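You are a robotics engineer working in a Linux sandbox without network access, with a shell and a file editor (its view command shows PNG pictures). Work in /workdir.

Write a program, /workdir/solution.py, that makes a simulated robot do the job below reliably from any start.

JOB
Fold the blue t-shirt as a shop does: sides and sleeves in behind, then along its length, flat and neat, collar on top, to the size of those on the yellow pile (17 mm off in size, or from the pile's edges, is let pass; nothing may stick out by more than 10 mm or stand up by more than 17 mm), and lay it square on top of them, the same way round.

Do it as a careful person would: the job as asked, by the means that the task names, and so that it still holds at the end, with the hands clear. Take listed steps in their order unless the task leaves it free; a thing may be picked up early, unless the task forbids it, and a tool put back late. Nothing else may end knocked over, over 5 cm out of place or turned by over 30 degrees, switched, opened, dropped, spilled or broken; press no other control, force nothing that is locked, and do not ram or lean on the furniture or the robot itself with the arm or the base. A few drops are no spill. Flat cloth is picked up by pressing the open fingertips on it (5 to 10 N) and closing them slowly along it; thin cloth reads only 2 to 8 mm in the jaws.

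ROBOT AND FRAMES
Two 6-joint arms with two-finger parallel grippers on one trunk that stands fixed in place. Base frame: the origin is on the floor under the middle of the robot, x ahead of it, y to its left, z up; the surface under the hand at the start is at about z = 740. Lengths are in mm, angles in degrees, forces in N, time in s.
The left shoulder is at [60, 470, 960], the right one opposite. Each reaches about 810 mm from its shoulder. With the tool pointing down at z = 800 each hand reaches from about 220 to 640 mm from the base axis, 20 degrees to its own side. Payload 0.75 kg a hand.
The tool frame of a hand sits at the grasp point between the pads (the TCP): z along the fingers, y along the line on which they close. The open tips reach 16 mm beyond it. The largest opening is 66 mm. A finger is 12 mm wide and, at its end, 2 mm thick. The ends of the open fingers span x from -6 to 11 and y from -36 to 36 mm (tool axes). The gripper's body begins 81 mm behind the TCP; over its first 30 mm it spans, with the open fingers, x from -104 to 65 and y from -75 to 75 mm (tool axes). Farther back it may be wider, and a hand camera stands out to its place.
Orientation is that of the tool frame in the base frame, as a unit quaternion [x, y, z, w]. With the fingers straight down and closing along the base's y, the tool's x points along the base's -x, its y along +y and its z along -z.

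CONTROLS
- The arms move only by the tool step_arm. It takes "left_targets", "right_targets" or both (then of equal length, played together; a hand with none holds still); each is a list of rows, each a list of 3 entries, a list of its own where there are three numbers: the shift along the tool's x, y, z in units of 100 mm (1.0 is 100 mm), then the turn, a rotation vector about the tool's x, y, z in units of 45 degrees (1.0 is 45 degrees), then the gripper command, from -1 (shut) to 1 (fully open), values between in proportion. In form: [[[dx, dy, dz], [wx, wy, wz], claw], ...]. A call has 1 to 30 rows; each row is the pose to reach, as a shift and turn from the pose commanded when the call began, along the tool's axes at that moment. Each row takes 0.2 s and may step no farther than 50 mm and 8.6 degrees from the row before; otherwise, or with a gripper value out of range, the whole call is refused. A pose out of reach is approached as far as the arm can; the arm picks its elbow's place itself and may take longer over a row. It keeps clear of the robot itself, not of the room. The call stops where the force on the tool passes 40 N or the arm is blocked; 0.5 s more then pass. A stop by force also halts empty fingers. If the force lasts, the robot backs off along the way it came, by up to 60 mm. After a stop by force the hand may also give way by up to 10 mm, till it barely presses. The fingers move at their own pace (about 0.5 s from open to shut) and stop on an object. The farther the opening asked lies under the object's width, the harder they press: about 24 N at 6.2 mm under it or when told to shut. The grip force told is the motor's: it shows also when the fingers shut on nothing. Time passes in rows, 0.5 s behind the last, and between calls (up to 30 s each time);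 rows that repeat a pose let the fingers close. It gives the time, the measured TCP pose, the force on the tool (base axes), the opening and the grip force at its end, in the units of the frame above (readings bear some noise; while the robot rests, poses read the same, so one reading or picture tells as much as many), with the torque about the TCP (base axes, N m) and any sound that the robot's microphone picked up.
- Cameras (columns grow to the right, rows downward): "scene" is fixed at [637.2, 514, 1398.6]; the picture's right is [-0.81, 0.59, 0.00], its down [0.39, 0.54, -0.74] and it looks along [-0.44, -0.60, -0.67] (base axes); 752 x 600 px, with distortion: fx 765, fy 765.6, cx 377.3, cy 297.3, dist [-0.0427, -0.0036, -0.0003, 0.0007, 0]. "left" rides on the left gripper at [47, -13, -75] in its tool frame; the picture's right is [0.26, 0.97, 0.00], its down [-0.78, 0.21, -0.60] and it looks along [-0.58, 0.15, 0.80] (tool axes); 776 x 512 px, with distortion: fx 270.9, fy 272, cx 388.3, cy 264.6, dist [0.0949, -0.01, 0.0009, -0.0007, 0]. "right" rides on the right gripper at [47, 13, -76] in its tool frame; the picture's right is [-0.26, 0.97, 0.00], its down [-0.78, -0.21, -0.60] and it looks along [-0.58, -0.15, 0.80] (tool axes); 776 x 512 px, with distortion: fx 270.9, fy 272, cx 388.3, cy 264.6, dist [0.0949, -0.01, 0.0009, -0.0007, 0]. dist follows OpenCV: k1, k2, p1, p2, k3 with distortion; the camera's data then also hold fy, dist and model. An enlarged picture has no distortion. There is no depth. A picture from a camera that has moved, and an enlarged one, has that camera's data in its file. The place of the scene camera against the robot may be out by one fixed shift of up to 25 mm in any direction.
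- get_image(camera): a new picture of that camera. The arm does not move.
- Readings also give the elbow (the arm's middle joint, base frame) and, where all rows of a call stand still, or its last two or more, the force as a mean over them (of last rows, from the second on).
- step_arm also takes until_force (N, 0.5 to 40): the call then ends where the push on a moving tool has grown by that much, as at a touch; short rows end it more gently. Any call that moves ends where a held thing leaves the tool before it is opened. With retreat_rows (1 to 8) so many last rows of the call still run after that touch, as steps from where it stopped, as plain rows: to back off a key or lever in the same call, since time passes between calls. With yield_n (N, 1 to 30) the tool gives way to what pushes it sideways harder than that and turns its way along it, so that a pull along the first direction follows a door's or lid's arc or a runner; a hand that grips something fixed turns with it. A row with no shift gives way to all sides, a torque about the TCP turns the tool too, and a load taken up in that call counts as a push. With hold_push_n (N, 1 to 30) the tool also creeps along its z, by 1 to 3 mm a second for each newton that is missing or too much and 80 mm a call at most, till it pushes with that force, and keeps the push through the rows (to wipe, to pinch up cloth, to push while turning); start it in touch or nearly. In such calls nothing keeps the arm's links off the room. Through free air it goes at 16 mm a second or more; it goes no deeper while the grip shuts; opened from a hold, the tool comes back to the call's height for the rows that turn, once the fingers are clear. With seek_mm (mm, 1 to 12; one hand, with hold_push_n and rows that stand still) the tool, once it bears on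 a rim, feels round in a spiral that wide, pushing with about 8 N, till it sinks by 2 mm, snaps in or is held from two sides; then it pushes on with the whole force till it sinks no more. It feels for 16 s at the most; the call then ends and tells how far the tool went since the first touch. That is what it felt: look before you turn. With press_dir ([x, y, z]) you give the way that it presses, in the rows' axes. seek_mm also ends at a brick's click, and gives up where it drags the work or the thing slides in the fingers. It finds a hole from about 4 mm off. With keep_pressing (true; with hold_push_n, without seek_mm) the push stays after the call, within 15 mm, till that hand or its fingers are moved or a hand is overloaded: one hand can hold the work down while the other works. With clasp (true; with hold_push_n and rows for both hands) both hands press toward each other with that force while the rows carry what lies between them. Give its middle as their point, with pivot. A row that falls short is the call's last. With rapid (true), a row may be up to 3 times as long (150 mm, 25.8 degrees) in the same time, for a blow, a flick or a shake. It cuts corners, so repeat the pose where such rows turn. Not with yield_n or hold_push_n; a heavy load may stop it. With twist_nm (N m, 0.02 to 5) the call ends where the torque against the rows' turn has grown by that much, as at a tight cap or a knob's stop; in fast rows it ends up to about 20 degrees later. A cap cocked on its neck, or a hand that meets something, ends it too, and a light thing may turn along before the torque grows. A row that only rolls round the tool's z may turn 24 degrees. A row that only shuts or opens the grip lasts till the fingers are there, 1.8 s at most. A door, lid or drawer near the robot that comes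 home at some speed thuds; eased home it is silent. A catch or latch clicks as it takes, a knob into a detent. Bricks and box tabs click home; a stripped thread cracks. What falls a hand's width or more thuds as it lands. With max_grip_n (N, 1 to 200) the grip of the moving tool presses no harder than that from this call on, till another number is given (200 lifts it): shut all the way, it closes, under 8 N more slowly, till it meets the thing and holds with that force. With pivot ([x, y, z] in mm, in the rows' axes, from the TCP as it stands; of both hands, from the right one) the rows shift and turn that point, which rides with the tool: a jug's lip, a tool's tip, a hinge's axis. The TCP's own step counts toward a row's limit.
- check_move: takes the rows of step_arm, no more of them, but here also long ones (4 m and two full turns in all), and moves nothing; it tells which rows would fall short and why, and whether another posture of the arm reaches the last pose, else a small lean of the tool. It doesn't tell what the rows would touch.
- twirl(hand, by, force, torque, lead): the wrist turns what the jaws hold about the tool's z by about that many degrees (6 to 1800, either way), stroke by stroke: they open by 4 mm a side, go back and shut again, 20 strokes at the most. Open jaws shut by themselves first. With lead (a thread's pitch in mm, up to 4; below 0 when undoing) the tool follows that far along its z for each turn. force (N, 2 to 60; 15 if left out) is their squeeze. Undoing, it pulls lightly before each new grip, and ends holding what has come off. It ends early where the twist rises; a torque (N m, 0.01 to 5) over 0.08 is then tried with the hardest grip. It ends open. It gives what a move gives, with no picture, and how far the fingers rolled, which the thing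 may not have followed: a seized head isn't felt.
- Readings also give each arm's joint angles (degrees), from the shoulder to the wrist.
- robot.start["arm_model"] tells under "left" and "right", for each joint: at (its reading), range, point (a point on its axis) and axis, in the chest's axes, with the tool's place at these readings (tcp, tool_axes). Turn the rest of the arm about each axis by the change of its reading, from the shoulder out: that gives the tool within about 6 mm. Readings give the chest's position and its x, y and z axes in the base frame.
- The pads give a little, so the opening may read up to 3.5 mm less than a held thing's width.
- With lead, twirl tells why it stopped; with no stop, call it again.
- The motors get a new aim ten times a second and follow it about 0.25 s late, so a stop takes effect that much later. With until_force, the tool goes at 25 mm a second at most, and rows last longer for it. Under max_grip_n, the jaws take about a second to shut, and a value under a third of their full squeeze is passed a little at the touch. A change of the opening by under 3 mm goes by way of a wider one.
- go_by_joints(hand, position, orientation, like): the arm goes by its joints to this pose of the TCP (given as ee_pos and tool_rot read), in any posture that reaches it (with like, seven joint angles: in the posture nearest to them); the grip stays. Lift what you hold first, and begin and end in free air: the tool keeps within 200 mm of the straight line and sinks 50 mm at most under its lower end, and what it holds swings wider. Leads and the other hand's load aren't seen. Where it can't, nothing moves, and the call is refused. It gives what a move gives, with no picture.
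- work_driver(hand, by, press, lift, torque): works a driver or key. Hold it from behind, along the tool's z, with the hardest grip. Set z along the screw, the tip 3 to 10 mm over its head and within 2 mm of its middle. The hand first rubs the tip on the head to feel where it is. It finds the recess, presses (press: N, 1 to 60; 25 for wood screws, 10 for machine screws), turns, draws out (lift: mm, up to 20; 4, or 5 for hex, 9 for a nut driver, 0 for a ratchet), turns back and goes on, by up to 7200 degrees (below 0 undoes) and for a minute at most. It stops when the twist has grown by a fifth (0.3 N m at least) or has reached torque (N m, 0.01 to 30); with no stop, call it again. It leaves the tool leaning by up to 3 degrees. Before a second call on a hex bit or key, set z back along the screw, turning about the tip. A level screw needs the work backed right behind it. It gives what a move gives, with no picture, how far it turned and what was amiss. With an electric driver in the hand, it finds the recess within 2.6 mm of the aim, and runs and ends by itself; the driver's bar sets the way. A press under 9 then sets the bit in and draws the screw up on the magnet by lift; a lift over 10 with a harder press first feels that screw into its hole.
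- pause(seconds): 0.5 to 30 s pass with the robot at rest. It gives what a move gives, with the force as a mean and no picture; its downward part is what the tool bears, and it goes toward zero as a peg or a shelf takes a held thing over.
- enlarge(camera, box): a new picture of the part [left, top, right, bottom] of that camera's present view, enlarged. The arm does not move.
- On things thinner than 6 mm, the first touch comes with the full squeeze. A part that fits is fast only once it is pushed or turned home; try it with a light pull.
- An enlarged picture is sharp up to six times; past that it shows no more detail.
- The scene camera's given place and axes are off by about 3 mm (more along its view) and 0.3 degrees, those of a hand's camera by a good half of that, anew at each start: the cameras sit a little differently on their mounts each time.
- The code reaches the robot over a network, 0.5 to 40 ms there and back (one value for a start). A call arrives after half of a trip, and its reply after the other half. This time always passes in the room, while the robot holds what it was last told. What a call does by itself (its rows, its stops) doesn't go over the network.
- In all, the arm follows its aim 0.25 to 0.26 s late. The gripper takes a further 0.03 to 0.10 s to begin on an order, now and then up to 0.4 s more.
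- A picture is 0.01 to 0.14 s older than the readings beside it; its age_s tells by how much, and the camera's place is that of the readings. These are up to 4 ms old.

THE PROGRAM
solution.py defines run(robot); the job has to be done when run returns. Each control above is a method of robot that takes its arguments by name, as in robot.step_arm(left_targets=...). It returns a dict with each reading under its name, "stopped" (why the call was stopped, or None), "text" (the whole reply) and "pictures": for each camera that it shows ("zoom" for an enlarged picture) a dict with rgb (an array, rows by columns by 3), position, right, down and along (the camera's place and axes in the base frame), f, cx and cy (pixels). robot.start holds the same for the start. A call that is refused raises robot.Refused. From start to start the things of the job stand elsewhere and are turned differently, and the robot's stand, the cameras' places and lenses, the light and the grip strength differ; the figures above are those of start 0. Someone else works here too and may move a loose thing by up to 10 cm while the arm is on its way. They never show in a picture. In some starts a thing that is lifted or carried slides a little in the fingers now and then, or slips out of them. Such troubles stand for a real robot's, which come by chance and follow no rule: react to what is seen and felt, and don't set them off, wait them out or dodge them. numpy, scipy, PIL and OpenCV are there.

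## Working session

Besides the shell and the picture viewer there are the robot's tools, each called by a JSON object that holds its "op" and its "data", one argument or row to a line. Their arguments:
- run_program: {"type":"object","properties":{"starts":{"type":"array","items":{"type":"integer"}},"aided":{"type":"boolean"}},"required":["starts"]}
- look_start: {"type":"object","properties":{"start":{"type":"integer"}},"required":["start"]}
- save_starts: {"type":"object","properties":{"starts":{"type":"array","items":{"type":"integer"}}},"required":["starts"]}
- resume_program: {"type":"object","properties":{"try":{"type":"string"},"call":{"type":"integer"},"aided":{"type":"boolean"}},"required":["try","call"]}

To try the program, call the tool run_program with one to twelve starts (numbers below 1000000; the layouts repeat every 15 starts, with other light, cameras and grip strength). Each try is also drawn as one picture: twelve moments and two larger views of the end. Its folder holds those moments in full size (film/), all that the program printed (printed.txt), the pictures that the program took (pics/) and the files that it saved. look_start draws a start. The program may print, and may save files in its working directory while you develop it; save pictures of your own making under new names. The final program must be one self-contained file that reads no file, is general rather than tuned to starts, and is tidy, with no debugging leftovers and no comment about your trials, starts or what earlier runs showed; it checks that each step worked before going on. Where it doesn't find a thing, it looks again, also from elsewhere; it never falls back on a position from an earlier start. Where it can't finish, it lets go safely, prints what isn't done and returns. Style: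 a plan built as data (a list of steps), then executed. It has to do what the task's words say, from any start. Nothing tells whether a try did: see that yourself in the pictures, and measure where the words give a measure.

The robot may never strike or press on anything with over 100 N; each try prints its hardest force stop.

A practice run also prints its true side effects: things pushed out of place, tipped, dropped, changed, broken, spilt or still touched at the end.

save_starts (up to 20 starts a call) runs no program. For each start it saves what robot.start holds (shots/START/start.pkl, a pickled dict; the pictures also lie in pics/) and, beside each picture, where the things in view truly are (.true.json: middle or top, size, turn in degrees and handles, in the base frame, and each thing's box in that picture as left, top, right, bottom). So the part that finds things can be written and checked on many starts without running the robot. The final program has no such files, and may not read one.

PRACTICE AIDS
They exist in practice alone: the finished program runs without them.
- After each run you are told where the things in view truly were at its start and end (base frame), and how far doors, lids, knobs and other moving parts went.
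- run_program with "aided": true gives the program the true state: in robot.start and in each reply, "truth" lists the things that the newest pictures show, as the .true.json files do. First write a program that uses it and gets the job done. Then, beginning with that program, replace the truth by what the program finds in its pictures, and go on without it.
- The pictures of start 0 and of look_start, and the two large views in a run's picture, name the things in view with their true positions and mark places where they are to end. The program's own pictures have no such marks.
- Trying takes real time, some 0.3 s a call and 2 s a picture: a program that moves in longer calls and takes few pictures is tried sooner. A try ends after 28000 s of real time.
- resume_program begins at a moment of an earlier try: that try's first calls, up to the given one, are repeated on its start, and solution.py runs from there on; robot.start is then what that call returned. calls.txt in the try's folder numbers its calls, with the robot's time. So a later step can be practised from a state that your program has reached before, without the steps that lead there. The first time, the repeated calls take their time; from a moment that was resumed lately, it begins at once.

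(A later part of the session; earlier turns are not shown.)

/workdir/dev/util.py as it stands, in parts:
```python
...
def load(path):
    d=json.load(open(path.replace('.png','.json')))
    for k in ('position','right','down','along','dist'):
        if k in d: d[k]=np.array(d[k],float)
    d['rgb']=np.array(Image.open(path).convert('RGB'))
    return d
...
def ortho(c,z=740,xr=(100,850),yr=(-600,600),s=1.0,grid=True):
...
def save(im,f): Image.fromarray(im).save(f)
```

{"op": "run_program", "data": {
  "starts": [14,1,0,7],
  "aided": true
}}

```text
start 14: the program ran to its end; ended at 105 s after 73 calls; force stops 0; side effects: none; picture: runs/007_start14/film.png
truly, at the start (base frame, mm): blue t-shirt middle [447.0, 142.0, 768.0], its own corners (two of the hem, then the upper outer ends) [[498.0, 83.0, 742.0], [410.0, 122.0, 741.0], [512.0, 200.0, 741.0], [495.0, 158.0, 776.0]], the middle of its top edge [485.0, 167.0, 769.0], 22% lying open; folded yellow t-shirt middle [429.0, 345.0, 771.0], turned -98.0 degrees; folded yellow t-shirt middle [439.0, 342.0, 750.0], turned -101.0 degrees; red tape gun middle [589.0, -256.0, 769.0], turned 10.0 degrees; brown carton left bottom flap middle [305.0, -405.0, 749.0], turned to 0.0 degrees (shut 90.0, open 0.0); brown carton left wall middle [395.0, -405.0, 749.0], turned to 2.0 degrees (shut 90.0, open 0.0); brown carton left top flap middle [485.0, -405.0, 749.0], turned to 0.0 degrees (shut 90.0, open 0.0)
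truly, at the end (base frame, mm): blue t-shirt middle [358.0, -128.0, 757.0], its own corners (two of the hem, then the upper outer ends) [[259.0, -73.0, 757.0], [511.0, -168.0, 751.0], [429.0, -22.0, 741.0], [461.0, -218.0, 754.0]], the middle of its top edge [292.0, -78.0, 772.0], 31% lying open; folded yellow t-shirt middle [429.0, 345.0, 771.0], turned -98.0 degrees; folded yellow t-shirt middle [439.0, 342.0, 750.0], turned -101.0 degrees; brown carton left wall middle [395.0, -405.0, 749.0], turned to 2.0 degrees (shut 90.0, open 0.0); brown carton left bottom flap middle [305.0, -405.0, 749.0], turned to 0.0 degrees (shut 90.0, open 0.0); brown carton middle [395.0, -440.0, 742.0], turned -90.0 degrees; brown carton front bottom flap middle [301.0, -440.0, 742.0], turned to 0.0 degrees (shut 90.0, open 0.0); brown carton left top flap middle [485.0, -405.0, 749.0], turned to 0.0 degrees (shut 90.0, open 0.0); brown carton front top flap middle [489.0, -440.0, 742.0], turned to 0.0 degrees (shut 90.0, open 0.0); red tape gun middle [589.0, -256.0, 769.0], turned 10.0 degrees; brown carton back wall middle [395.0, -610.0, 752.0], turned to 178.0 degrees (shut 90.0, open 0.0); brown carton back bottom flap middle [301.0, -610.0, 752.0], turned to 0.0 degrees (shut 90.0, open 0.0); brown carton back top flap middle [489.0, -610.0, 752.0], turned to 0.0 degrees (shut 90.0, open 0.0); leaflet middle [679.0, -545.0, 873.0], turned -90.0 degrees
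truly, parts that move: brown carton left bottom flap turns from 90 (shut) to 0 (open) degrees: 0 at the start, 0 to 0 on the way, 0 at the end; brown carton left wall turns from 90 (shut) to 0 (open) degrees: 2 at the start, 2 to 2 on the way, 2 at the end; brown carton left top flap turns from 90 (shut) to 0 (open) degrees: 0 at the start, 0 to 0 on the way, 0 at the end; brown carton front top flap turns from 90 (shut) to 0 (open) degrees: 0 at the start, 0 to 0 on the way, 0 at the end; brown carton front bottom flap turns from 90 (shut) to 0 (open) degrees: 0 at the start, 0 to 0 on the way, 0 at the end; light switch rocker turns from -7 (shut) to 7 (open) degrees: 7 at the start, 7 to 7 on the way, 7 at the end; brown carton back wall turns from 90 (shut) to 0 (open) degrees: 178 at the start, 178 to 178 on the way, 178 at the end; brown carton back top flap turns from 90 (shut) to 0 (open) degrees: 0 at the start, 0 to 0 on the way, 0 at the end

start 1: the program ran to its end; ended at 21 s after 15 calls; force stops 0; side effects: none; picture: runs/007_start1/film.png
truly, at the start (base frame, mm): blue t-shirt middle [435.0, 90.0, 768.0], its own corners (two of the hem, then the upper outer ends) [[467.0, 19.0, 742.0], [394.0, 80.0, 741.0], [513.0, 127.0, 741.0], [485.0, 91.0, 777.0]], the middle of its top edge [477.0, 102.0, 769.0], 22% lying open; folded yellow t-shirt middle [396.0, 341.0, 771.0], turned -99.0 degrees; folded yellow t-shirt middle [406.0, 338.0, 750.0], turned -102.0 degrees; red tape gun middle [589.0, -256.0, 769.0], turned 10.0 degrees; brown carton left bottom flap middle [305.0, -405.0, 749.0], turned to 0.0 degrees (shut 90.0, open 0.0); brown carton left wall middle [395.0, -405.0, 749.0], turned to 2.0 degrees (shut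 90.0, open 0.0); brown carton left top flap middle [485.0, -405.0, 749.0], turned to 0.0 degrees (shut 90.0, open 0.0)
truly, at the end (base frame, mm): blue t-shirt middle [471.0, 29.0, 760.0], its own corners (two of the hem, then the upper outer ends) [[483.0, -54.0, 742.0], [312.0, -67.0, 742.0], [419.0, 0.0, 741.0], [596.0, 9.0, 741.0]], the middle of its top edge [540.0, 87.0, 741.0], 29% lying open
truly, parts that move: brown carton left bottom flap turns from 90 (shut) to 0 (open) degrees: 0 at the start, 0 to 0 on the way, 0 at the end; brown carton left wall turns from 90 (shut) to 0 (open) degrees: 2 at the start, 2 to 2 on the way, 2 at the end; brown carton left top flap turns from 90 (shut) to 0 (open) degrees: 0 at the start, 0 to 0 on the way, 0 at the end

start 0: the program ran to its end; ended at 106 s after 78 calls; force stops 1, the hardest at 40 N; side effects: none; picture: runs/007_start0/film.png
truly, at the start (base frame, mm): blue t-shirt middle [482.0, 110.0, 768.0], its own corners (two of the hem, then the upper outer ends) [[515.0, 40.0, 742.0], [441.0, 100.0, 741.0], [560.0, 149.0, 741.0], [531.0, 112.0, 776.0]], the middle of its top edge [524.0, 123.0, 769.0], 22% lying open; folded yellow t-shirt middle [415.0, 335.0, 771.0], turned -86.0 degrees; folded yellow t-shirt middle [428.0, 342.0, 750.0], turned -89.0 degrees; red tape gun middle [589.0, -256.0, 769.0], turned 10.0 degrees; brown carton left bottom flap middle [305.0, -405.0, 749.0], turned to 0.0 degrees (shut 90.0, open 0.0); brown carton left wall middle [395.0, -405.0, 749.0], turned to 2.0 degrees (shut 90.0, open 0.0); brown carton left top flap middle [485.0, -405.0, 749.0], turned to 0.0 degrees (shut 90.0, open 0.0)
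truly, at the end (base frame, mm): blue t-shirt middle [427.0, -8.0, 748.0], its own corners (two of the hem, then the upper outer ends) [[278.0, -143.0, 766.0], [259.0, 102.0, 772.0], [551.0, 123.0, 764.0], [553.0, -193.0, 749.0]], the middle of its top edge [551.0, 11.0, 742.0], 73% lying open; folded yellow t-shirt middle [415.0, 335.0, 771.0], turned -86.0 degrees; folded yellow t-shirt middle [428.0, 342.0, 750.0], turned -89.0 degrees; brown carton left wall middle [395.0, -405.0, 749.0], turned to 2.0 degrees (shut 90.0, open 0.0); brown carton left bottom flap middle [305.0, -405.0, 749.0], turned to 0.0 degrees (shut 90.0, open 0.0); brown carton middle [395.0, -440.0, 742.0], turned -90.0 degrees; brown carton front bottom flap middle [301.0, -440.0, 742.0], turned to 0.0 degrees (shut 90.0, open 0.0); brown carton left top flap middle [485.0, -405.0, 749.0], turned to 0.0 degrees (shut 90.0, open 0.0); brown carton front top flap middle [489.0, -440.0, 742.0], turned to 0.0 degrees (shut 90.0, open 0.0); red tape gun middle [589.0, -256.0, 769.0], turned 10.0 degrees; brown carton back wall middle [395.0, -610.0, 752.0], turned to 178.0 degrees (shut 90.0, open 0.0); brown carton back bottom flap middle [301.0, -610.0, 752.0], turned to 0.0 degrees (shut 90.0, open 0.0); brown carton back top flap middle [489.0, -610.0, 752.0], turned to 0.0 degrees (shut 90.0, open 0.0); leaflet middle [679.0, -545.0, 873.0], turned -90.0 degrees
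truly, parts that move: brown carton left bottom flap turns from 90 (shut) to 0 (open) degrees: 0 at the start, 0 to 0 on the way, 0 at the end; brown carton left wall turns from 90 (shut) to 0 (open) degrees: 2 at the start, 2 to 2 on the way, 2 at the end; brown carton left top flap turns from 90 (shut) to 0 (open) degrees: 0 at the start, 0 to 0 on the way, 0 at the end; brown carton front top flap turns from 90 (shut) to 0 (open) degrees: 0 at the start, 0 to 0 on the way, 0 at the end; brown carton front bottom flap turns from 90 (shut) to 0 (open) degrees: 0 at the start, 0 to 0 on the way, 0 at the end; brown carton back bottom flap turns from 90 (shut) to 0 (open) degrees: 0 at the start, 0 to 0 on the way, 0 at the end; brown carton back wall turns from 90 (shut) to 0 (open) degrees: 178 at the start, 178 to 178 on the way, 178 at the end; brown carton back top flap turns from 90 (shut) to 0 (open) degrees: 0 at the start, 0 to 0 on the way, 0 at the end

start 7: the program ran to its end; ended at 111 s after 79 calls; force stops 1, the hardest at 45 N; side effects: none; picture: runs/007_start7/film.png
truly, at the start (base frame, mm): blue t-shirt middle [423.0, 50.0, 768.0], its own corners (two of the hem, then the upper outer ends) [[493.0, 16.0, 742.0], [396.0, 16.0, 741.0], [459.0, 129.0, 741.0], [460.0, 83.0, 777.0]], the middle of its top edge [447.0, 87.0, 769.0], 22% lying open; folded yellow t-shirt middle [399.0, 338.0, 771.0], turned -90.0 degrees; folded yellow t-shirt middle [409.0, 341.0, 750.0], turned -93.0 degrees; red tape gun middle [539.0, -306.0, 769.0], turned 10.0 degrees
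truly, at the end (base frame, mm): blue t-shirt middle [432.0, -76.0, 747.0], its own corners (two of the hem, then the upper outer ends) [[234.0, -198.0, 780.0], [290.0, 59.0, 747.0], [559.0, 70.0, 765.0], [563.0, -231.0, 741.0]], the middle of its top edge [592.0, -77.0, 742.0], 78% lying open; folded yellow t-shirt middle [399.0, 338.0, 771.0], turned -90.0 degrees; brown carton left wall middle [345.0, -455.0, 749.0], turned to 2.0 degrees (shut 90.0, open 0.0); brown carton left top flap middle [435.0, -455.0, 749.0], turned to 0.0 degrees (shut 90.0, open 0.0); brown carton left bottom flap middle [255.0, -455.0, 749.0], turned to 0.0 degrees (shut 90.0, open 0.0); brown carton middle [345.0, -490.0, 742.0], turned -90.0 degrees; red tape gun middle [539.0, -308.0, 769.0], turned 9.0 degrees; brown carton front top flap middle [439.0, -490.0, 742.0], turned to 0.0 degrees (shut 90.0, open 0.0); brown carton front bottom flap middle [251.0, -490.0, 742.0], turned to 0.0 degrees (shut 90.0, open 0.0); leaflet middle [629.0, -595.0, 873.0], turned -90.0 degrees; brown carton back wall middle [345.0, -660.0, 752.0], turned to 178.0 degrees (shut 90.0, open 0.0); brown carton back top flap middle [439.0, -660.0, 752.0], turned to 0.0 degrees (shut 90.0, open 0.0); brown carton back bottom flap middle [251.0, -660.0, 752.0], turned to 0.0 degrees (shut 90.0, open 0.0)
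truly, parts that move: brown carton left wall turns from 90 (shut) to 0 (open) degrees: 2 at the start, 2 to 2 on the way, 2 at the end; brown carton left top flap turns from 90 (shut) to 0 (open) degrees: 0 at the start, 0 to 0 on the way, 0 at the end; brown carton left bottom flap turns from 90 (shut) to 0 (open) degrees: 0 at the start, 0 to 0 on the way, 0 at the end; brown carton front top flap turns from 90 (shut) to 0 (open) degrees: 0 at the start, 0 to 0 on the way, 0 at the end; brown carton front bottom flap turns from 90 (shut) to 0 (open) degrees: 0 at the start, 0 to 0 on the way, 0 at the end; brown carton back bottom flap turns from 90 (shut) to 0 (open) degrees: 0 at the start, 0 to 0 on the way, 0 at the end; brown carton back wall turns from 90 (shut) to 0 (open) degrees: 178 at the start, 178 to 178 on the way, 178 at the end; brown carton back top flap turns from 90 (shut) to 0 (open) degrees: 0 at the start, 0 to 0 on the way, 0 at the end
```

```bash
cd /workdir; for s in 0 7; do grep -E -B2 "stopped in|reach" runs/007_start$s/log.txt | cut -c1-170;  grep -E "pair" runs/007_start$s/log.txt; done; cd dev; python3 -c "
from util import *
import glob
rows=[]
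for s in (0,7,14):
    fs=sorted(glob.glob(f'../runs/007_start{s}/pics/*.png'))
    L=[]
    for i,f in enumerate(fs):
        if 'scene' in f and i+2<len(fs) and 'right' in fs[i+1] and 'left' in fs[i+2] and i>3: L.append((f,fs[i+1],fs[i+2]))
    print(L[-1])
    ims=[ortho(load(t[0]),s=1.5,xr=(180,720),yr=(-360,260)) for t in L[-3:]]+[ortho(load(L[-1][1]),s=1.5,xr=(180,720),yr=(-360,260))]
    while len(ims)<4: ims.append(ims[0]*0)
    rows.append(np.hstack(ims))
save(np.vstack(rows),'../view/a.png')
"
```

```text
   look scene call 7 {'own_corners': [[470.0, -41.0, 1137.0], [342.0, -36.0, 1037.0], [420.0, -10.0, 1088.0], [444.0, 18.0, 1325.0]], 'neck': [434.0, 46.0, 1306.0], 'lies
t=12.2 real=60 #8 left cmd [ 279.   77. 1042.] err [ 60.4  46.4 -29.1] w 66.0 F [0.2, -0.3, 2.6] 
      ["left hand out of reach, approached as far as the arm can: row 10 (row 10: the arm can't take that pose from this posture; short by 20.0 mm and 7.0 degrees)"] None
--
t=34.1 real=177 #25 left cmd [255. 209. 765.] err [ 6.4 -2.4  3.8] w 1.9 F [0.8, -1.2, 2.2] 
t=34.1 real=177 #25 right cmd [ 255. -249.  765.] err [8.6 5.4 7.1] w 2.2 F [0.9, 0.7, 2.0] 
      ["left hand out of reach, approached as far as the arm can: row 18 (row 18: the arm would meet the robot's body; short by 6.0 mm and 0.0 degrees)", "right hand out 
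--
t=53.6 real=217 #40 left cmd [582.  69. 747.] err [-0.  -5.9 13.6] w 33.4 F [3.7, -3.0, 2.3] 
t=53.6 real=217 #40 right cmd [ 259. -241.  747.] err [ 4.3  0.3 10.5] w 31.9 F [1.4, -0.6, 2.7] 
      ['stops so far: 1, the hardest at 40 N', 'stopped in row 2 (right hand): the force on the tool passed its limit at 40 N (the readings are from after the stop); the 
--
t=64.2 real=269 #48 left cmd [255. 175. 765.] err [5.8 2.5 0.6] w 3.6 F [1.7, -0.7, 1.4] 
t=64.2 real=269 #48 right cmd [ 255. -215.  765.] err [ 7.  -2.7  2.7] w 3.4 F [1.0, 0.8, 1.0] 
      ["left hand out of reach, approached as far as the arm can: row 18 (row 18: the arm would meet the robot's body; short by 6.0 mm and 0.0 degrees)", "right hand out 
pair 1 3 458.79999999999995
t=34.4 real=145 #24 left cmd [255. 143. 765.] err [ 6.  -4.8  3.1] w 2.2 F [1.2, -0.9, 1.4] 
t=34.4 real=145 #24 right cmd [ 255. -303.  765.] err [11.1  4.4  8. ] w 2.0 F [1.4, 0.8, 2.0] 
      ["right hand out of reach, approached as far as the arm can: row 18 (row 18: the arm would meet the robot's body; short by 9.0 mm and 0.0 degrees)"] None
--
t=54.0 real=179 #38 left cmd [580.  39. 748.] err [ 1.   0.5 10.3] w 49.0 F [7.3, -5.6, 1.9] 
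t=54.0 real=179 #38 right cmd [ 263. -293.  748.] err [0.6 0.3 9.3] w 50.2 F [-0.6, -1.0, 8.3] 
      ['stops so far: 1, the hardest at 45 N', 'stopped in row 5 (right hand): the force on the tool passed its limit at 45 N (the readings are from after the stop); the 
--
t=65.7 real=241 #47 left cmd [255. 115. 765.] err [ 7.9  2.1 -2.7] w 3.1 F [4.1, -1.0, 2.9] 
t=65.7 real=241 #47 right cmd [ 255. -275.  765.] err [9.9 0.3 4.4] w 2.2 F [1.6, 1.1, 2.1] 
      ["left hand out of reach, approached as far as the arm can: row 18 (row 18: the arm would meet the robot's body; short by 4.0 mm and 0.0 degrees)", "right hand out 
--
t=95.7 real=325 #68 left cmd [255.  45. 765.] err [ 7.7  1.5 -4.8] w 3.4 F [3.5, -2.2, 4.8] 
t=95.7 real=325 #68 right cmd [ 255. -205.  765.] err [7.7 1.1 2.8] w 2.7 F [2.1, 2.3, 3.9] 
      ["right hand out of reach, approached as far as the arm can: row 19 (row 19: the arm would meet the robot's body; short by 4.0 mm and 0.0 degrees)", 'stops so far: 
pair 1 3 446.5
('../runs/007_start0/pics/085_scene.png', '../runs/007_start0/pics/087_right.png', '../runs/007_start0/pics/091_left.png')
('../runs/007_start7/pics/089_scene.png', '../runs/007_start7/pics/091_right.png', '../runs/007_start7/pics/095_left.png')
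('../runs/007_start14/pics/080_scene.png', '../runs/007_start14/pics/082_right.png', '../runs/007_start14/pics/086_left.png')
```

View /workdir/view/a.png

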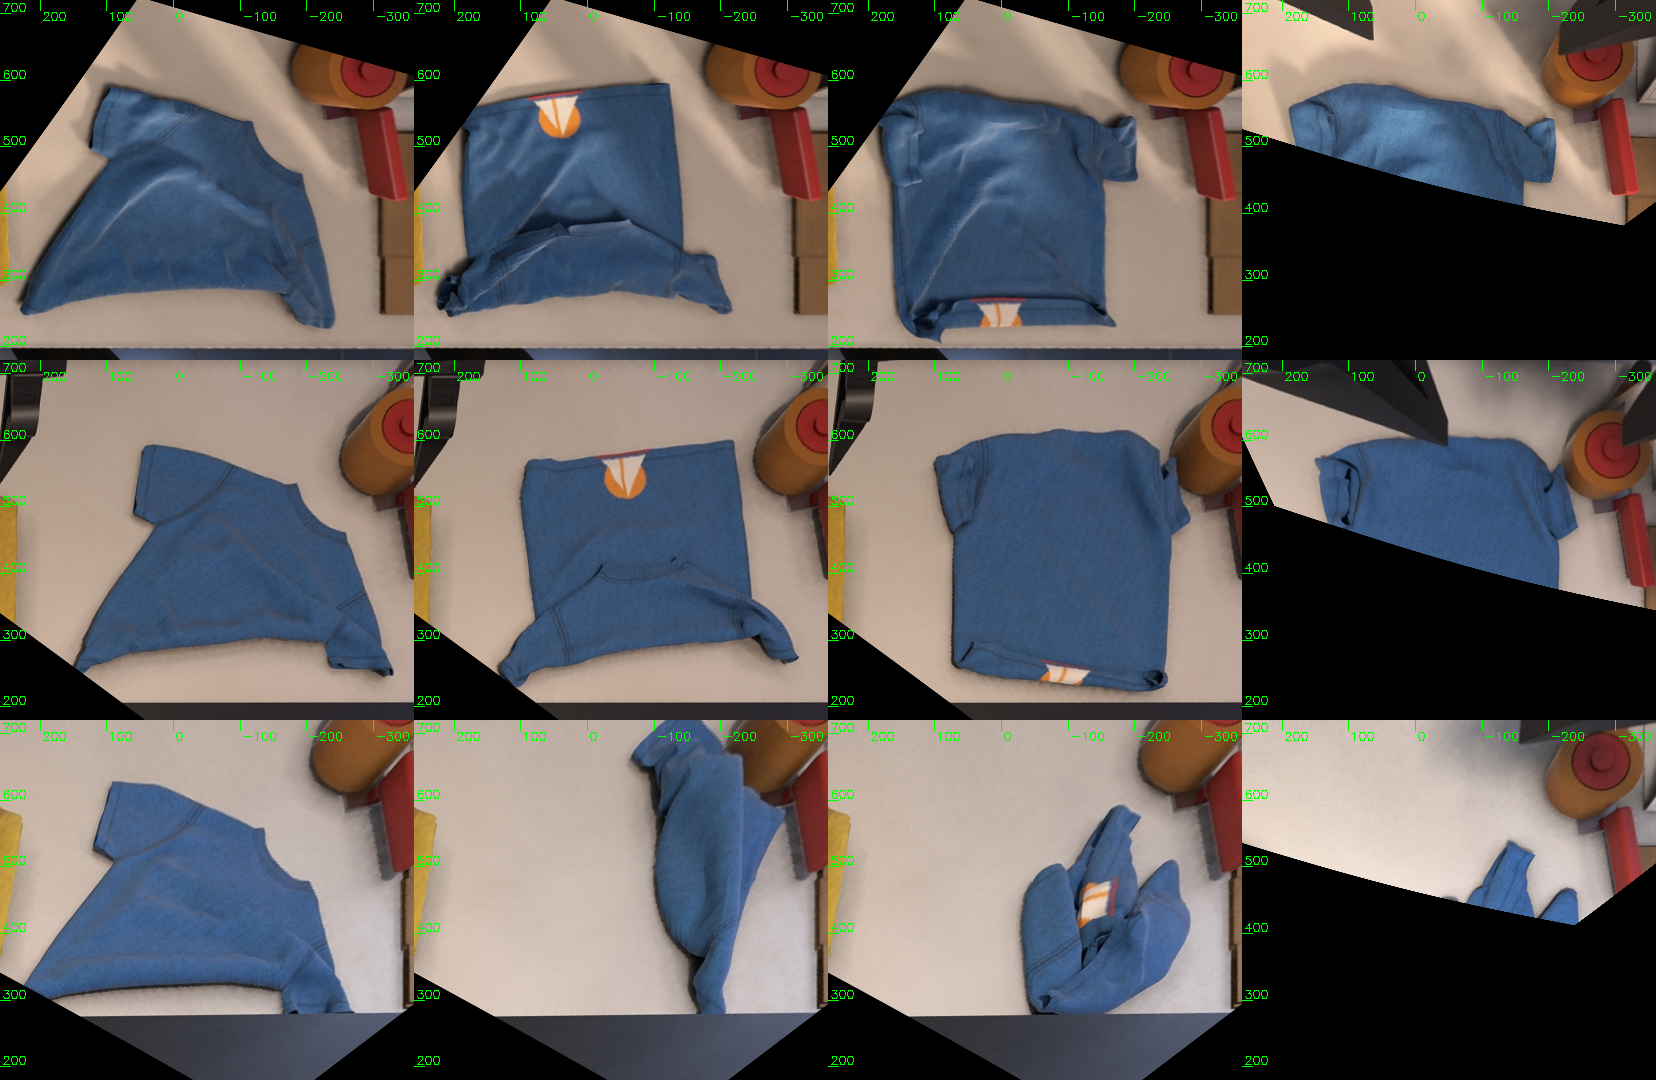

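```bash
cd /workdir; grep -E "look scene" runs/007_start7/log.txt | sed 's/own_corners//; s/\.0,/,/g; s/\.0\]/]/g' | cut -c1-150; cd dev; ls ../runs/007_start7/pics | grep png | tr '\n' ' '; python3 -c "
from util import *
import glob
s=7
fs=sorted(glob.glob(f'../runs/007_start{s}/pics/*.png'))
L=[]
for i,f in enumerate(fs):
    if 'scene' in f and i+2<len(fs) and 'right' in fs[i+1] and 'left' in fs[i+2] and i>3: L.append(f)
print(L)
ims=[ortho(load(t),z=744,s=.7,xr=(220,640),yr=(-340,170),grid=2) for t in L[-3:]]
ims.append(ortho(load('../runs/003_start0/pics/004_left.png'),z=780,s=.7,xr=(220,640),yr=(80,590),grid=2))
save(np.vstack([np.hstack(ims[:2]),np.hstack(ims[2:])]),'../view/a.png')
"
```

```text
   look scene call 7 {'': [[502, 69, 1154], [353, -40, 1020], [452, 51, 1073], [446, 22, 1331]], 'neck': [444, 48, 1311], 'lies_open': 0.12, 'top_z': 
   look scene call 16 {'': [[379, -11, 1105], [422, 30, 1349], [415, 107, 1060], [474, 5, 893]], 'neck': [429, 27, 966], 'lies_open': 0.13, 'top_z': 1
   look scene call 23 {'': [[613, -30, 860], [612, 153, 1085], [658, 60, 791], [615, -313, 1085]], 'neck': [630, -189, 860], 'lies_open': 0.23, 'top_z
   look scene call 30 {'': [[476, -27, 742], [257, 160, 748], [592, 46, 747], [256, -305, 744]], 'neck': [493, -197, 742], 'lies_open': 0.64, 'top_z':
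   look scene call 46 {'': [[631, -236, 763], [589, 52, 742], [637, 102, 1081], [622, -272, 1088]], 'neck': [705, -77, 952], 'lies_open': 0.25, 'top_z
   look scene call 53 {'': [[597, -202, 749], [559, 95, 742], [260, 146, 763], [278, -277, 741]], 'neck': [404, -60, 754], 'lies_open': 0.68, 'top_z':
   look scene call 67 {'': [[629, -189, 1159], [639, 29, 1136], [689, 52, 800], [648, -272, 800]], 'neck': [608, -82, 742], 'lies_open': 0.15, 'top_z'
   look scene call 74 {'': [[234, -198, 780], [290, 59, 747], [559, 70, 765], [563, -231, 741]], 'neck': [592, -77, 742], 'lies_open': 0.78, 'top_z': 
000_left.png 000_right.png 000_scene.png 007_scene.png 009_left.png 011_left.png 018_scene.png 020_right.png 022_right.png 026_scene.png 035_scene.png 037_right.png 041_left.png 050_left.png 051_right.png 054_scene.png 063_scene.png 065_right.png 069_left.png 075_left.png 076_right.png 080_scene.png 089_scene.png 091_right.png 095_left.png ['../runs/007_start7/pics/035_scene.png', '../runs/007_start7/pics/063_scene.png', '../runs/007_start7/pics/089_scene.png']
```

View /workdir/view/a.png

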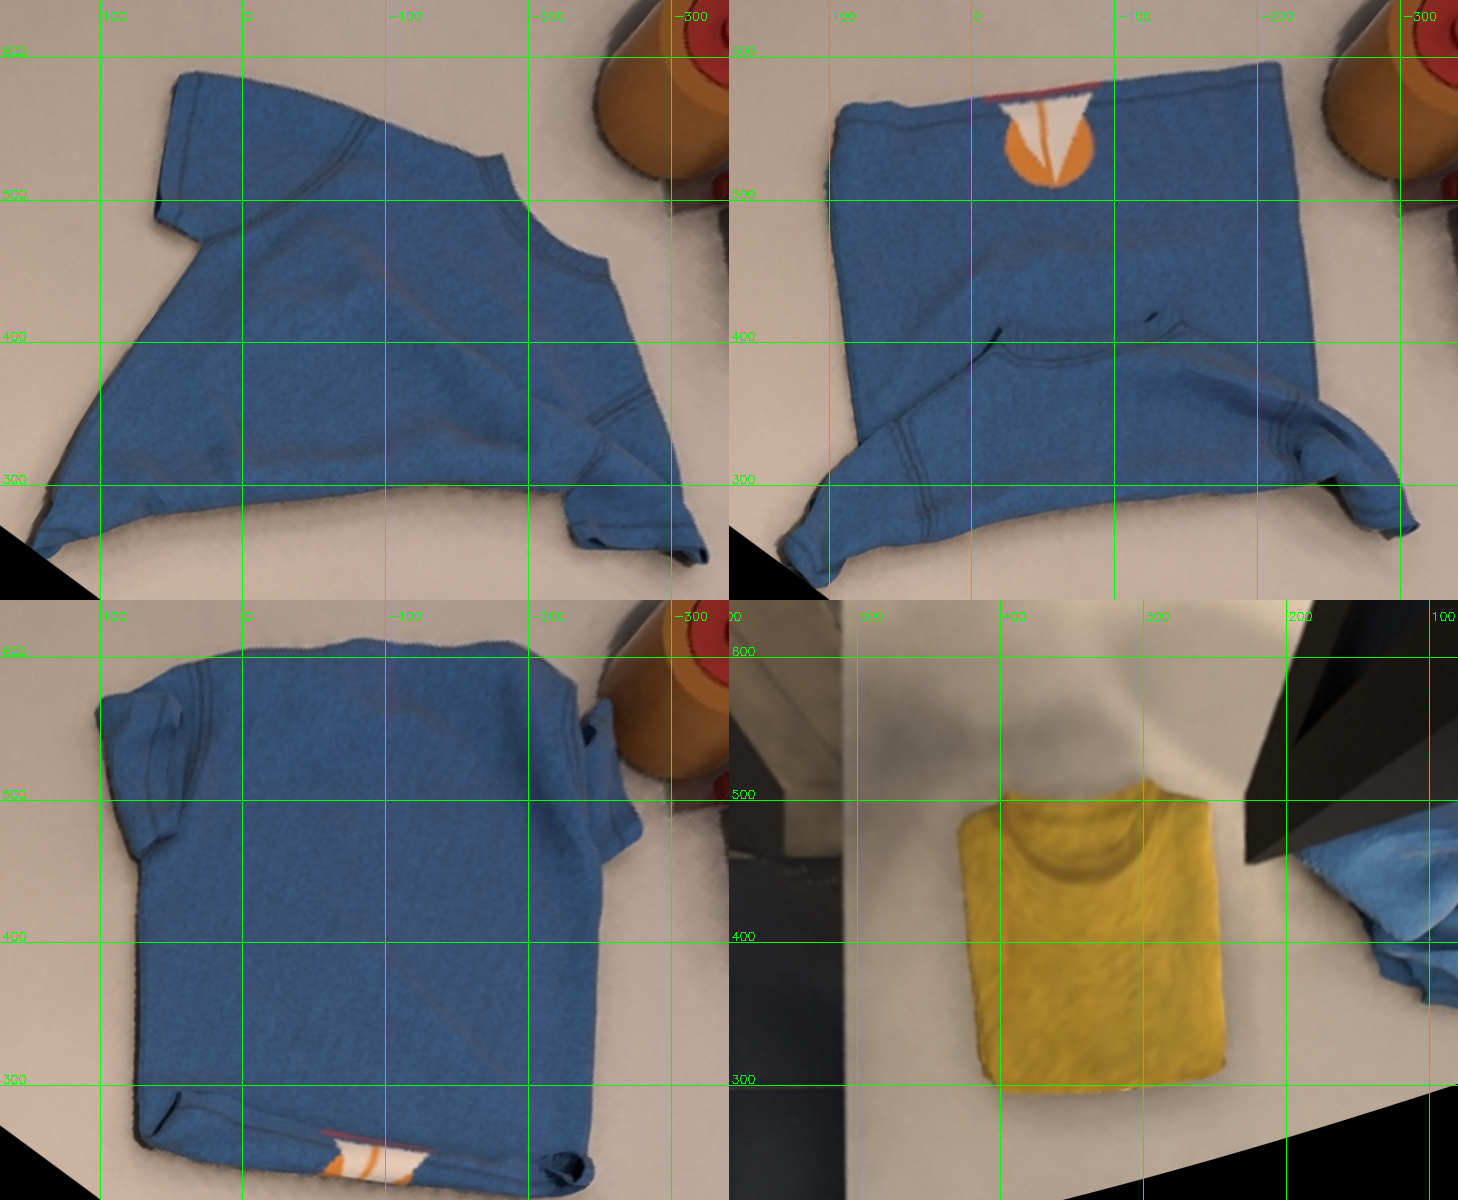

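```bash
cd /workdir && ls -la . dev runs | head -80 && cat dev/base.py
```

```text
.:
total 44
drwxr-xr-x  8 agent agent 4096 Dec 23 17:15 .
drwxr-xr-x 22 root  root  4096 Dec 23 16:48 ..
drwxr-xr-x  2 agent agent 4096 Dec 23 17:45 dev
drwxr-xr-x  2 agent agent 4096 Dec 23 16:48 pics
drwxr-xr-x 19 agent agent 4096 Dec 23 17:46 runs
drwxr-xr-x 17 agent agent 4096 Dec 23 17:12 shots
-rw-r--r--  1 agent agent 9612 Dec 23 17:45 solution.py
drwxr-xr-x  3 agent agent 4096 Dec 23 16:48 start0
drwxr-xr-x  2 agent agent 4096 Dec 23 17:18 view

dev:
total 40
drwxr-xr-x 2 agent agent 4096 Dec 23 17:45 .
drwxr-xr-x 8 agent agent 4096 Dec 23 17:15 ..
-rw-r--r-- 1 agent agent 6961 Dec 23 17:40 base.py
-rw-r--r-- 1 agent agent 1681 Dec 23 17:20 exp2.py
-rw-r--r-- 1 agent agent 2141 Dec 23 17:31 exp3.py
-rw-r--r-- 1 agent agent 2509 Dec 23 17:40 exp4.py
-rw-r--r-- 1 agent agent 2651 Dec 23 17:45 exp5.py
-rw-r--r-- 1 agent agent    0 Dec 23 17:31 log.txt
-rw-r--r-- 1 agent agent  814 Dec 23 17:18 mont.py
-rw-r--r-- 1 agent agent 2018 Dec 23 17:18 util.py

runs:
total 76
drwxr-xr-x 19 agent agent 4096 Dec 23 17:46 .
drwxr-xr-x  8 agent agent 4096 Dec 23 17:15 ..
drwxr-xr-x  3 agent agent 4096 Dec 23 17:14 002_start11
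drwxr-xr-x  4 agent agent 4096 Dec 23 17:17 003_start0
drwxr-xr-x  4 agent agent 4096 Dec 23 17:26 004_start0
drwxr-xr-x  4 agent agent 4096 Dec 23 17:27 004_start1
drwxr-xr-x  4 agent agent 4096 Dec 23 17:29 004_start14
drwxr-xr-x  4 agent agent 4096 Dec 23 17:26 004_start7
drwxr-xr-x  4 agent agent 4096 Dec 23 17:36 005_start1
drwxr-xr-x  4 agent agent 4096 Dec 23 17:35 005_start12
drwxr-xr-x  4 agent agent 4096 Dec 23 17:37 005_start14
drwxr-xr-x  4 agent agent 4096 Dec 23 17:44 006_start0
drwxr-xr-x  4 agent agent 4096 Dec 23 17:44 006_start1
drwxr-xr-x  4 agent agent 4096 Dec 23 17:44 006_start14
drwxr-xr-x  4 agent agent 4096 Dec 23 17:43 006_start6
drwxr-xr-x  4 agent agent 4096 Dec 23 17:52 007_start0
drwxr-xr-x  4 agent agent 4096 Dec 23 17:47 007_start1
drwxr-xr-x  4 agent agent 4096 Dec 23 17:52 007_start14
drwxr-xr-x  4 agent agent 4096 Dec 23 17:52 007_start7
import numpy as np, time, pickle, json, cv2
from scipy.spatial.transform import Rotation as Rot, Slerp

HANDS=('left','right')
SH={'left':np.array([60.,470,960]),'right':np.array([60.,-470,960])}
DOWN = np.array([[-1.,0,0],[0,1,0],[0,0,-1]])
TZ=740.
def other(h): return 'left' if h=='right' else 'right'
def unit(v):
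    v=np.array(v,float); return v/np.linalg.norm(v)
def tool(yaw=0, lean=0, toward=None):
    "fingers down, turned by yaw, then leaned so that the tips point towards the bearing"
    t=np.radians(yaw if toward is None else toward)
    return Rot.from_rotvec(np.radians(lean)*np.array([np.sin(t),-np.cos(t),0])).as_matrix()@Rot.from_euler('z',yaw,degrees=True).as_matrix() @ DOWN
def bearing(h,p): return np.degrees(np.arctan2(p[1]-SH[h][1],p[0]-SH[h][0]))
def ik(h,p,R):
    w=np.asarray(p)-199.7*R[:,2]-SH[h]; d=np.linalg.norm(w); a,b=305.9,300.
    b0=np.arctan2(w[1],w[0]); el=np.arctan2(w[2],np.hypot(w[0],w[1]))
    dd=min(d,a+b-0.01)
    up=el+np.arccos(np.clip((a*a+dd*dd-b*b)/(2*a*dd),-1,1)); bend=np.pi-np.arccos(np.clip((a*a+b*b-dd*dd)/(2*a*b),-1,1))
    F=Rot.from_euler('ZY',[b0,-(up-bend)]).as_matrix()
    M=F.T@np.c_[R[:,2],R[:,1],-R[:,0]]
    e=Rot.from_matrix(M).as_euler('XYX',degrees=True)
    return d,np.array([np.degrees(b0),90-np.degrees(up)-11.3,np.degrees(bend)+11.3,*e])
def ok(h,p,R):
    d,q=ik(h,p,R)
    return d<598 and q[2]<165 and -100<q[1]<68 and 8<q[4]<122 and abs(q[3])<165 and abs(q[5])<168
def reach_tool(h,p,yaw=None,lo=0,hi=100):
    b=bearing(h,p)
    for lean in np.arange(lo,hi,2.):
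        R=tool(b if yaw is None else yaw,lean,b)
        if ok(h,p,R): return R
    raise RuntimeError(f'no reach {h} {p}')

LOG=open('log.txt','w')
def log(*a): print(*a,file=LOG,flush=True)
def fk(h,q):
    up=np.radians(90-q[1]-11.3); b0=np.radians(q[0]); fo=up-np.radians(q[2]-11.3)
    d=lambda e:np.array([np.cos(b0)*np.cos(e),np.sin(b0)*np.cos(e),np.sin(e)])
    M=Rot.from_euler('ZY',[b0,-fo]).as_matrix()@Rot.from_euler('XYX',q[3:],degrees=True).as_matrix()
    R=np.c_[-M[:,2],M[:,1],M[:,0]]
    return SH[h]+305.9*d(up)+300*d(fo)+199.7*R[:,2],R
def joints(h,p,R):
    d,q=ik(h,p,R)
    if abs(q[3])>90: q[3:]=[(q[3]+360)%360-180,-q[4],(q[5]+360)%360-180]
    return q
def ok(h,p,R):
    d,_=ik(h,p,R); q=joints(h,p,R)
    return d<598 and q[2]<165 and -100<q[1]<68 and -100<q[4]<122 and abs(q[5])<168
class Bot:
    def swing(s,goals,speed=250,**kw):
        qs={h:(joints(h,*s.cmd[h]),joints(h,*g[:2])) for h,g in goals.items()}
        n=2
        while True:
            tr={h:[(*fk(h,a+(b-a)*i/n),s.g[h]+((goals[h][2] if len(goals[h])>2 else s.g[h])-s.g[h])*i/n) for i in range(n+1)] for h,(a,b) in qs.items()}
            if all(np.linalg.norm(u[0]-v[0])<speed*.196 and Rot.from_matrix(u[1].T@v[1]).magnitude()<.145 for t in tr.values() for u,v in zip(t,t[1:])): break
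            n+=1
        return s.play({h:t[1:] for h,t in tr.items()},**kw)
    def __init__(s, robot, verbose=True):
        s.r=robot; st=robot.start; s.last=st; s.v=verbose; s.truth=None; s.t0=time.time()
        s.cmd={h:(np.array(st[h+'_ee_pos']), Rot.from_quat(st[h+'_tool_rot']).as_matrix()) for h in HANDS}
        s.g={h:(1. if st[h+'_width']>60 else -1. if st[h+'_grip_force']>10 else st[h+'_width']/33-1) for h in HANDS}
        s.note(st)
    def note(s,o):
        for t in o.get('truth',[]) if isinstance(o.get('truth'),list) else (o.get('truth') or {}).get('things',[]):
            if t['name'].startswith('blue'): s.truth=t
    def pos(s,h): return np.array(s.last[h+'_ee_pos'])
    def rot(s,h): return Rot.from_quat(s.last[h+'_tool_rot']).as_matrix()
    def look(s,cam):
        o=s.r.get_image(camera=cam); s.note(o)
        if s.truth and s.v: log('   look',cam,'call',s.r._n,{k:s.truth[k] for k in ('own_corners','neck','lies_open','top_z')})
        return o['pictures'][cam]
    def play(s,tracks,**kw):
        "tracks: hand -> list of (p,R,g), one per row"
        n=len(next(iter(tracks.values())))
        for i in range(0,n,30):
            args={}
            for h,tr in tracks.items():
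                p0,R0=s.cmd[h]
                args[h+'_targets']=[[list(map(float,R0.T@(p-p0)/100)),list(map(float,Rot.from_matrix(R0.T@R).as_rotvec(degrees=True)/45)),float(np.clip(g,-1,1))] for p,R,g in tr[i:i+30]]
            o=s.r.step_arm(**args,**kw); s.last=o
            for h,tr in tracks.items():
                p,R,g=tr[i:i+30][-1]; s.cmd[h]=(np.array(p,float),R); s.g[h]=g
                lost=o['stopped'] or (h+' hand out of reach') in o['text'] or 'hold_push_n' in kw
                if s.v: log('t=%.1f real=%.0f #%d %s cmd %s err %s w %.1f F %s %s'%(o['time'],time.time()-s.t0,s.r._n,h,np.round(p),np.round(s.pos(h)-p,1),o[h+'_width'],o[h+'_ft_force'],kw or ''))
                if lost: s.cmd[h]=(s.pos(h),s.rot(h))
            extra=[l for l in o['text'].split('\n') if not any(k in l for k in ('mean force','_ee_pos','_tool_rot','_ft_','_width','_grip_force','_joint angles','_elbow','chest','time:','joints allow'))]
            if extra and s.v: log('     ',extra, o['stopped'])
            if o['stopped'] or 'out of reach' in o['text']:
                for h in tracks:
                    try:
                        s.last=s.r.go_by_joints(hand=h,position=s.pos(h).tolist(),orientation=s.last[h+'_tool_rot']); s.cmd[h]=(s.pos(h),s.rot(h)); log('resync',h,s.last['time'])
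                    except s.r.Refused as e: log('resync refused',e)
                break
        return o
    def path(s,ways,speed=200,turn=40,hold=0,**kw):
        "ways: hand -> list of waypoints (p,R,g); None keeps the value"
        cur={h:(*s.cmd[h],s.g[h]) for h in ways}; tr={h:[] for h in ways}
        for k in range(len(next(iter(ways.values())))):
            nxt={}; n=1
            for h in ways:
                w=tuple(ways[h][k])+(None,)*(3-len(ways[h][k]))
                nxt[h]=tuple(c if x is None else x for c,x in zip(cur[h],w)); 
                nxt[h]=(np.array(nxt[h][0],float),)+nxt[h][1:]
                ang=Rot.from_matrix(cur[h][1].T@nxt[h][1]).magnitude()*57.3
                n=max(n,int(np.ceil(max(np.linalg.norm(nxt[h][0]-cur[h][0])/(speed*.2),ang/(turn*.2))-1e-6)))
            for h in ways:
                (p0,R0,g0),(p1,R1,g1)=cur[h],nxt[h]; rv=Rot.from_matrix(R0.T@R1).as_rotvec()
                tr[h]+=[(p0+(p1-p0)*i/n,R0@Rot.from_rotvec(rv*i/n).as_matrix(),g0+(g1-g0)*i/n) for i in range(1,n+1)]
            cur=nxt
        for h in tr: tr[h]+=[tr[h][-1]]*hold
        return s.play(tr,**kw)
    def move(s,h,p=None,R=None,g=None,**kw): return s.path({h:[(p,R,g)]},**kw)

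def close(b,hs,n=5):
    hs=[hs] if isinstance(hs,str) else hs
    b.play({h:[(b.cmd[h][0]+[0,0,-1.2*(i%2)],b.cmd[h][1],b.g[h]+(-1-b.g[h])*min(1,i/n)) for i in range(1,n+2)] for h in hs})
def snap(b,y0,x0=400):
    for k,sg in (('right',-1),('left',1)):
        p=np.array([x0,y0+sg*60,1040.]); b.swing({k:(p,reach_tool(k,p,0),1)}); b.look(k)
        b.swing({k:([350,sg*330,1050],tool(0))})
```

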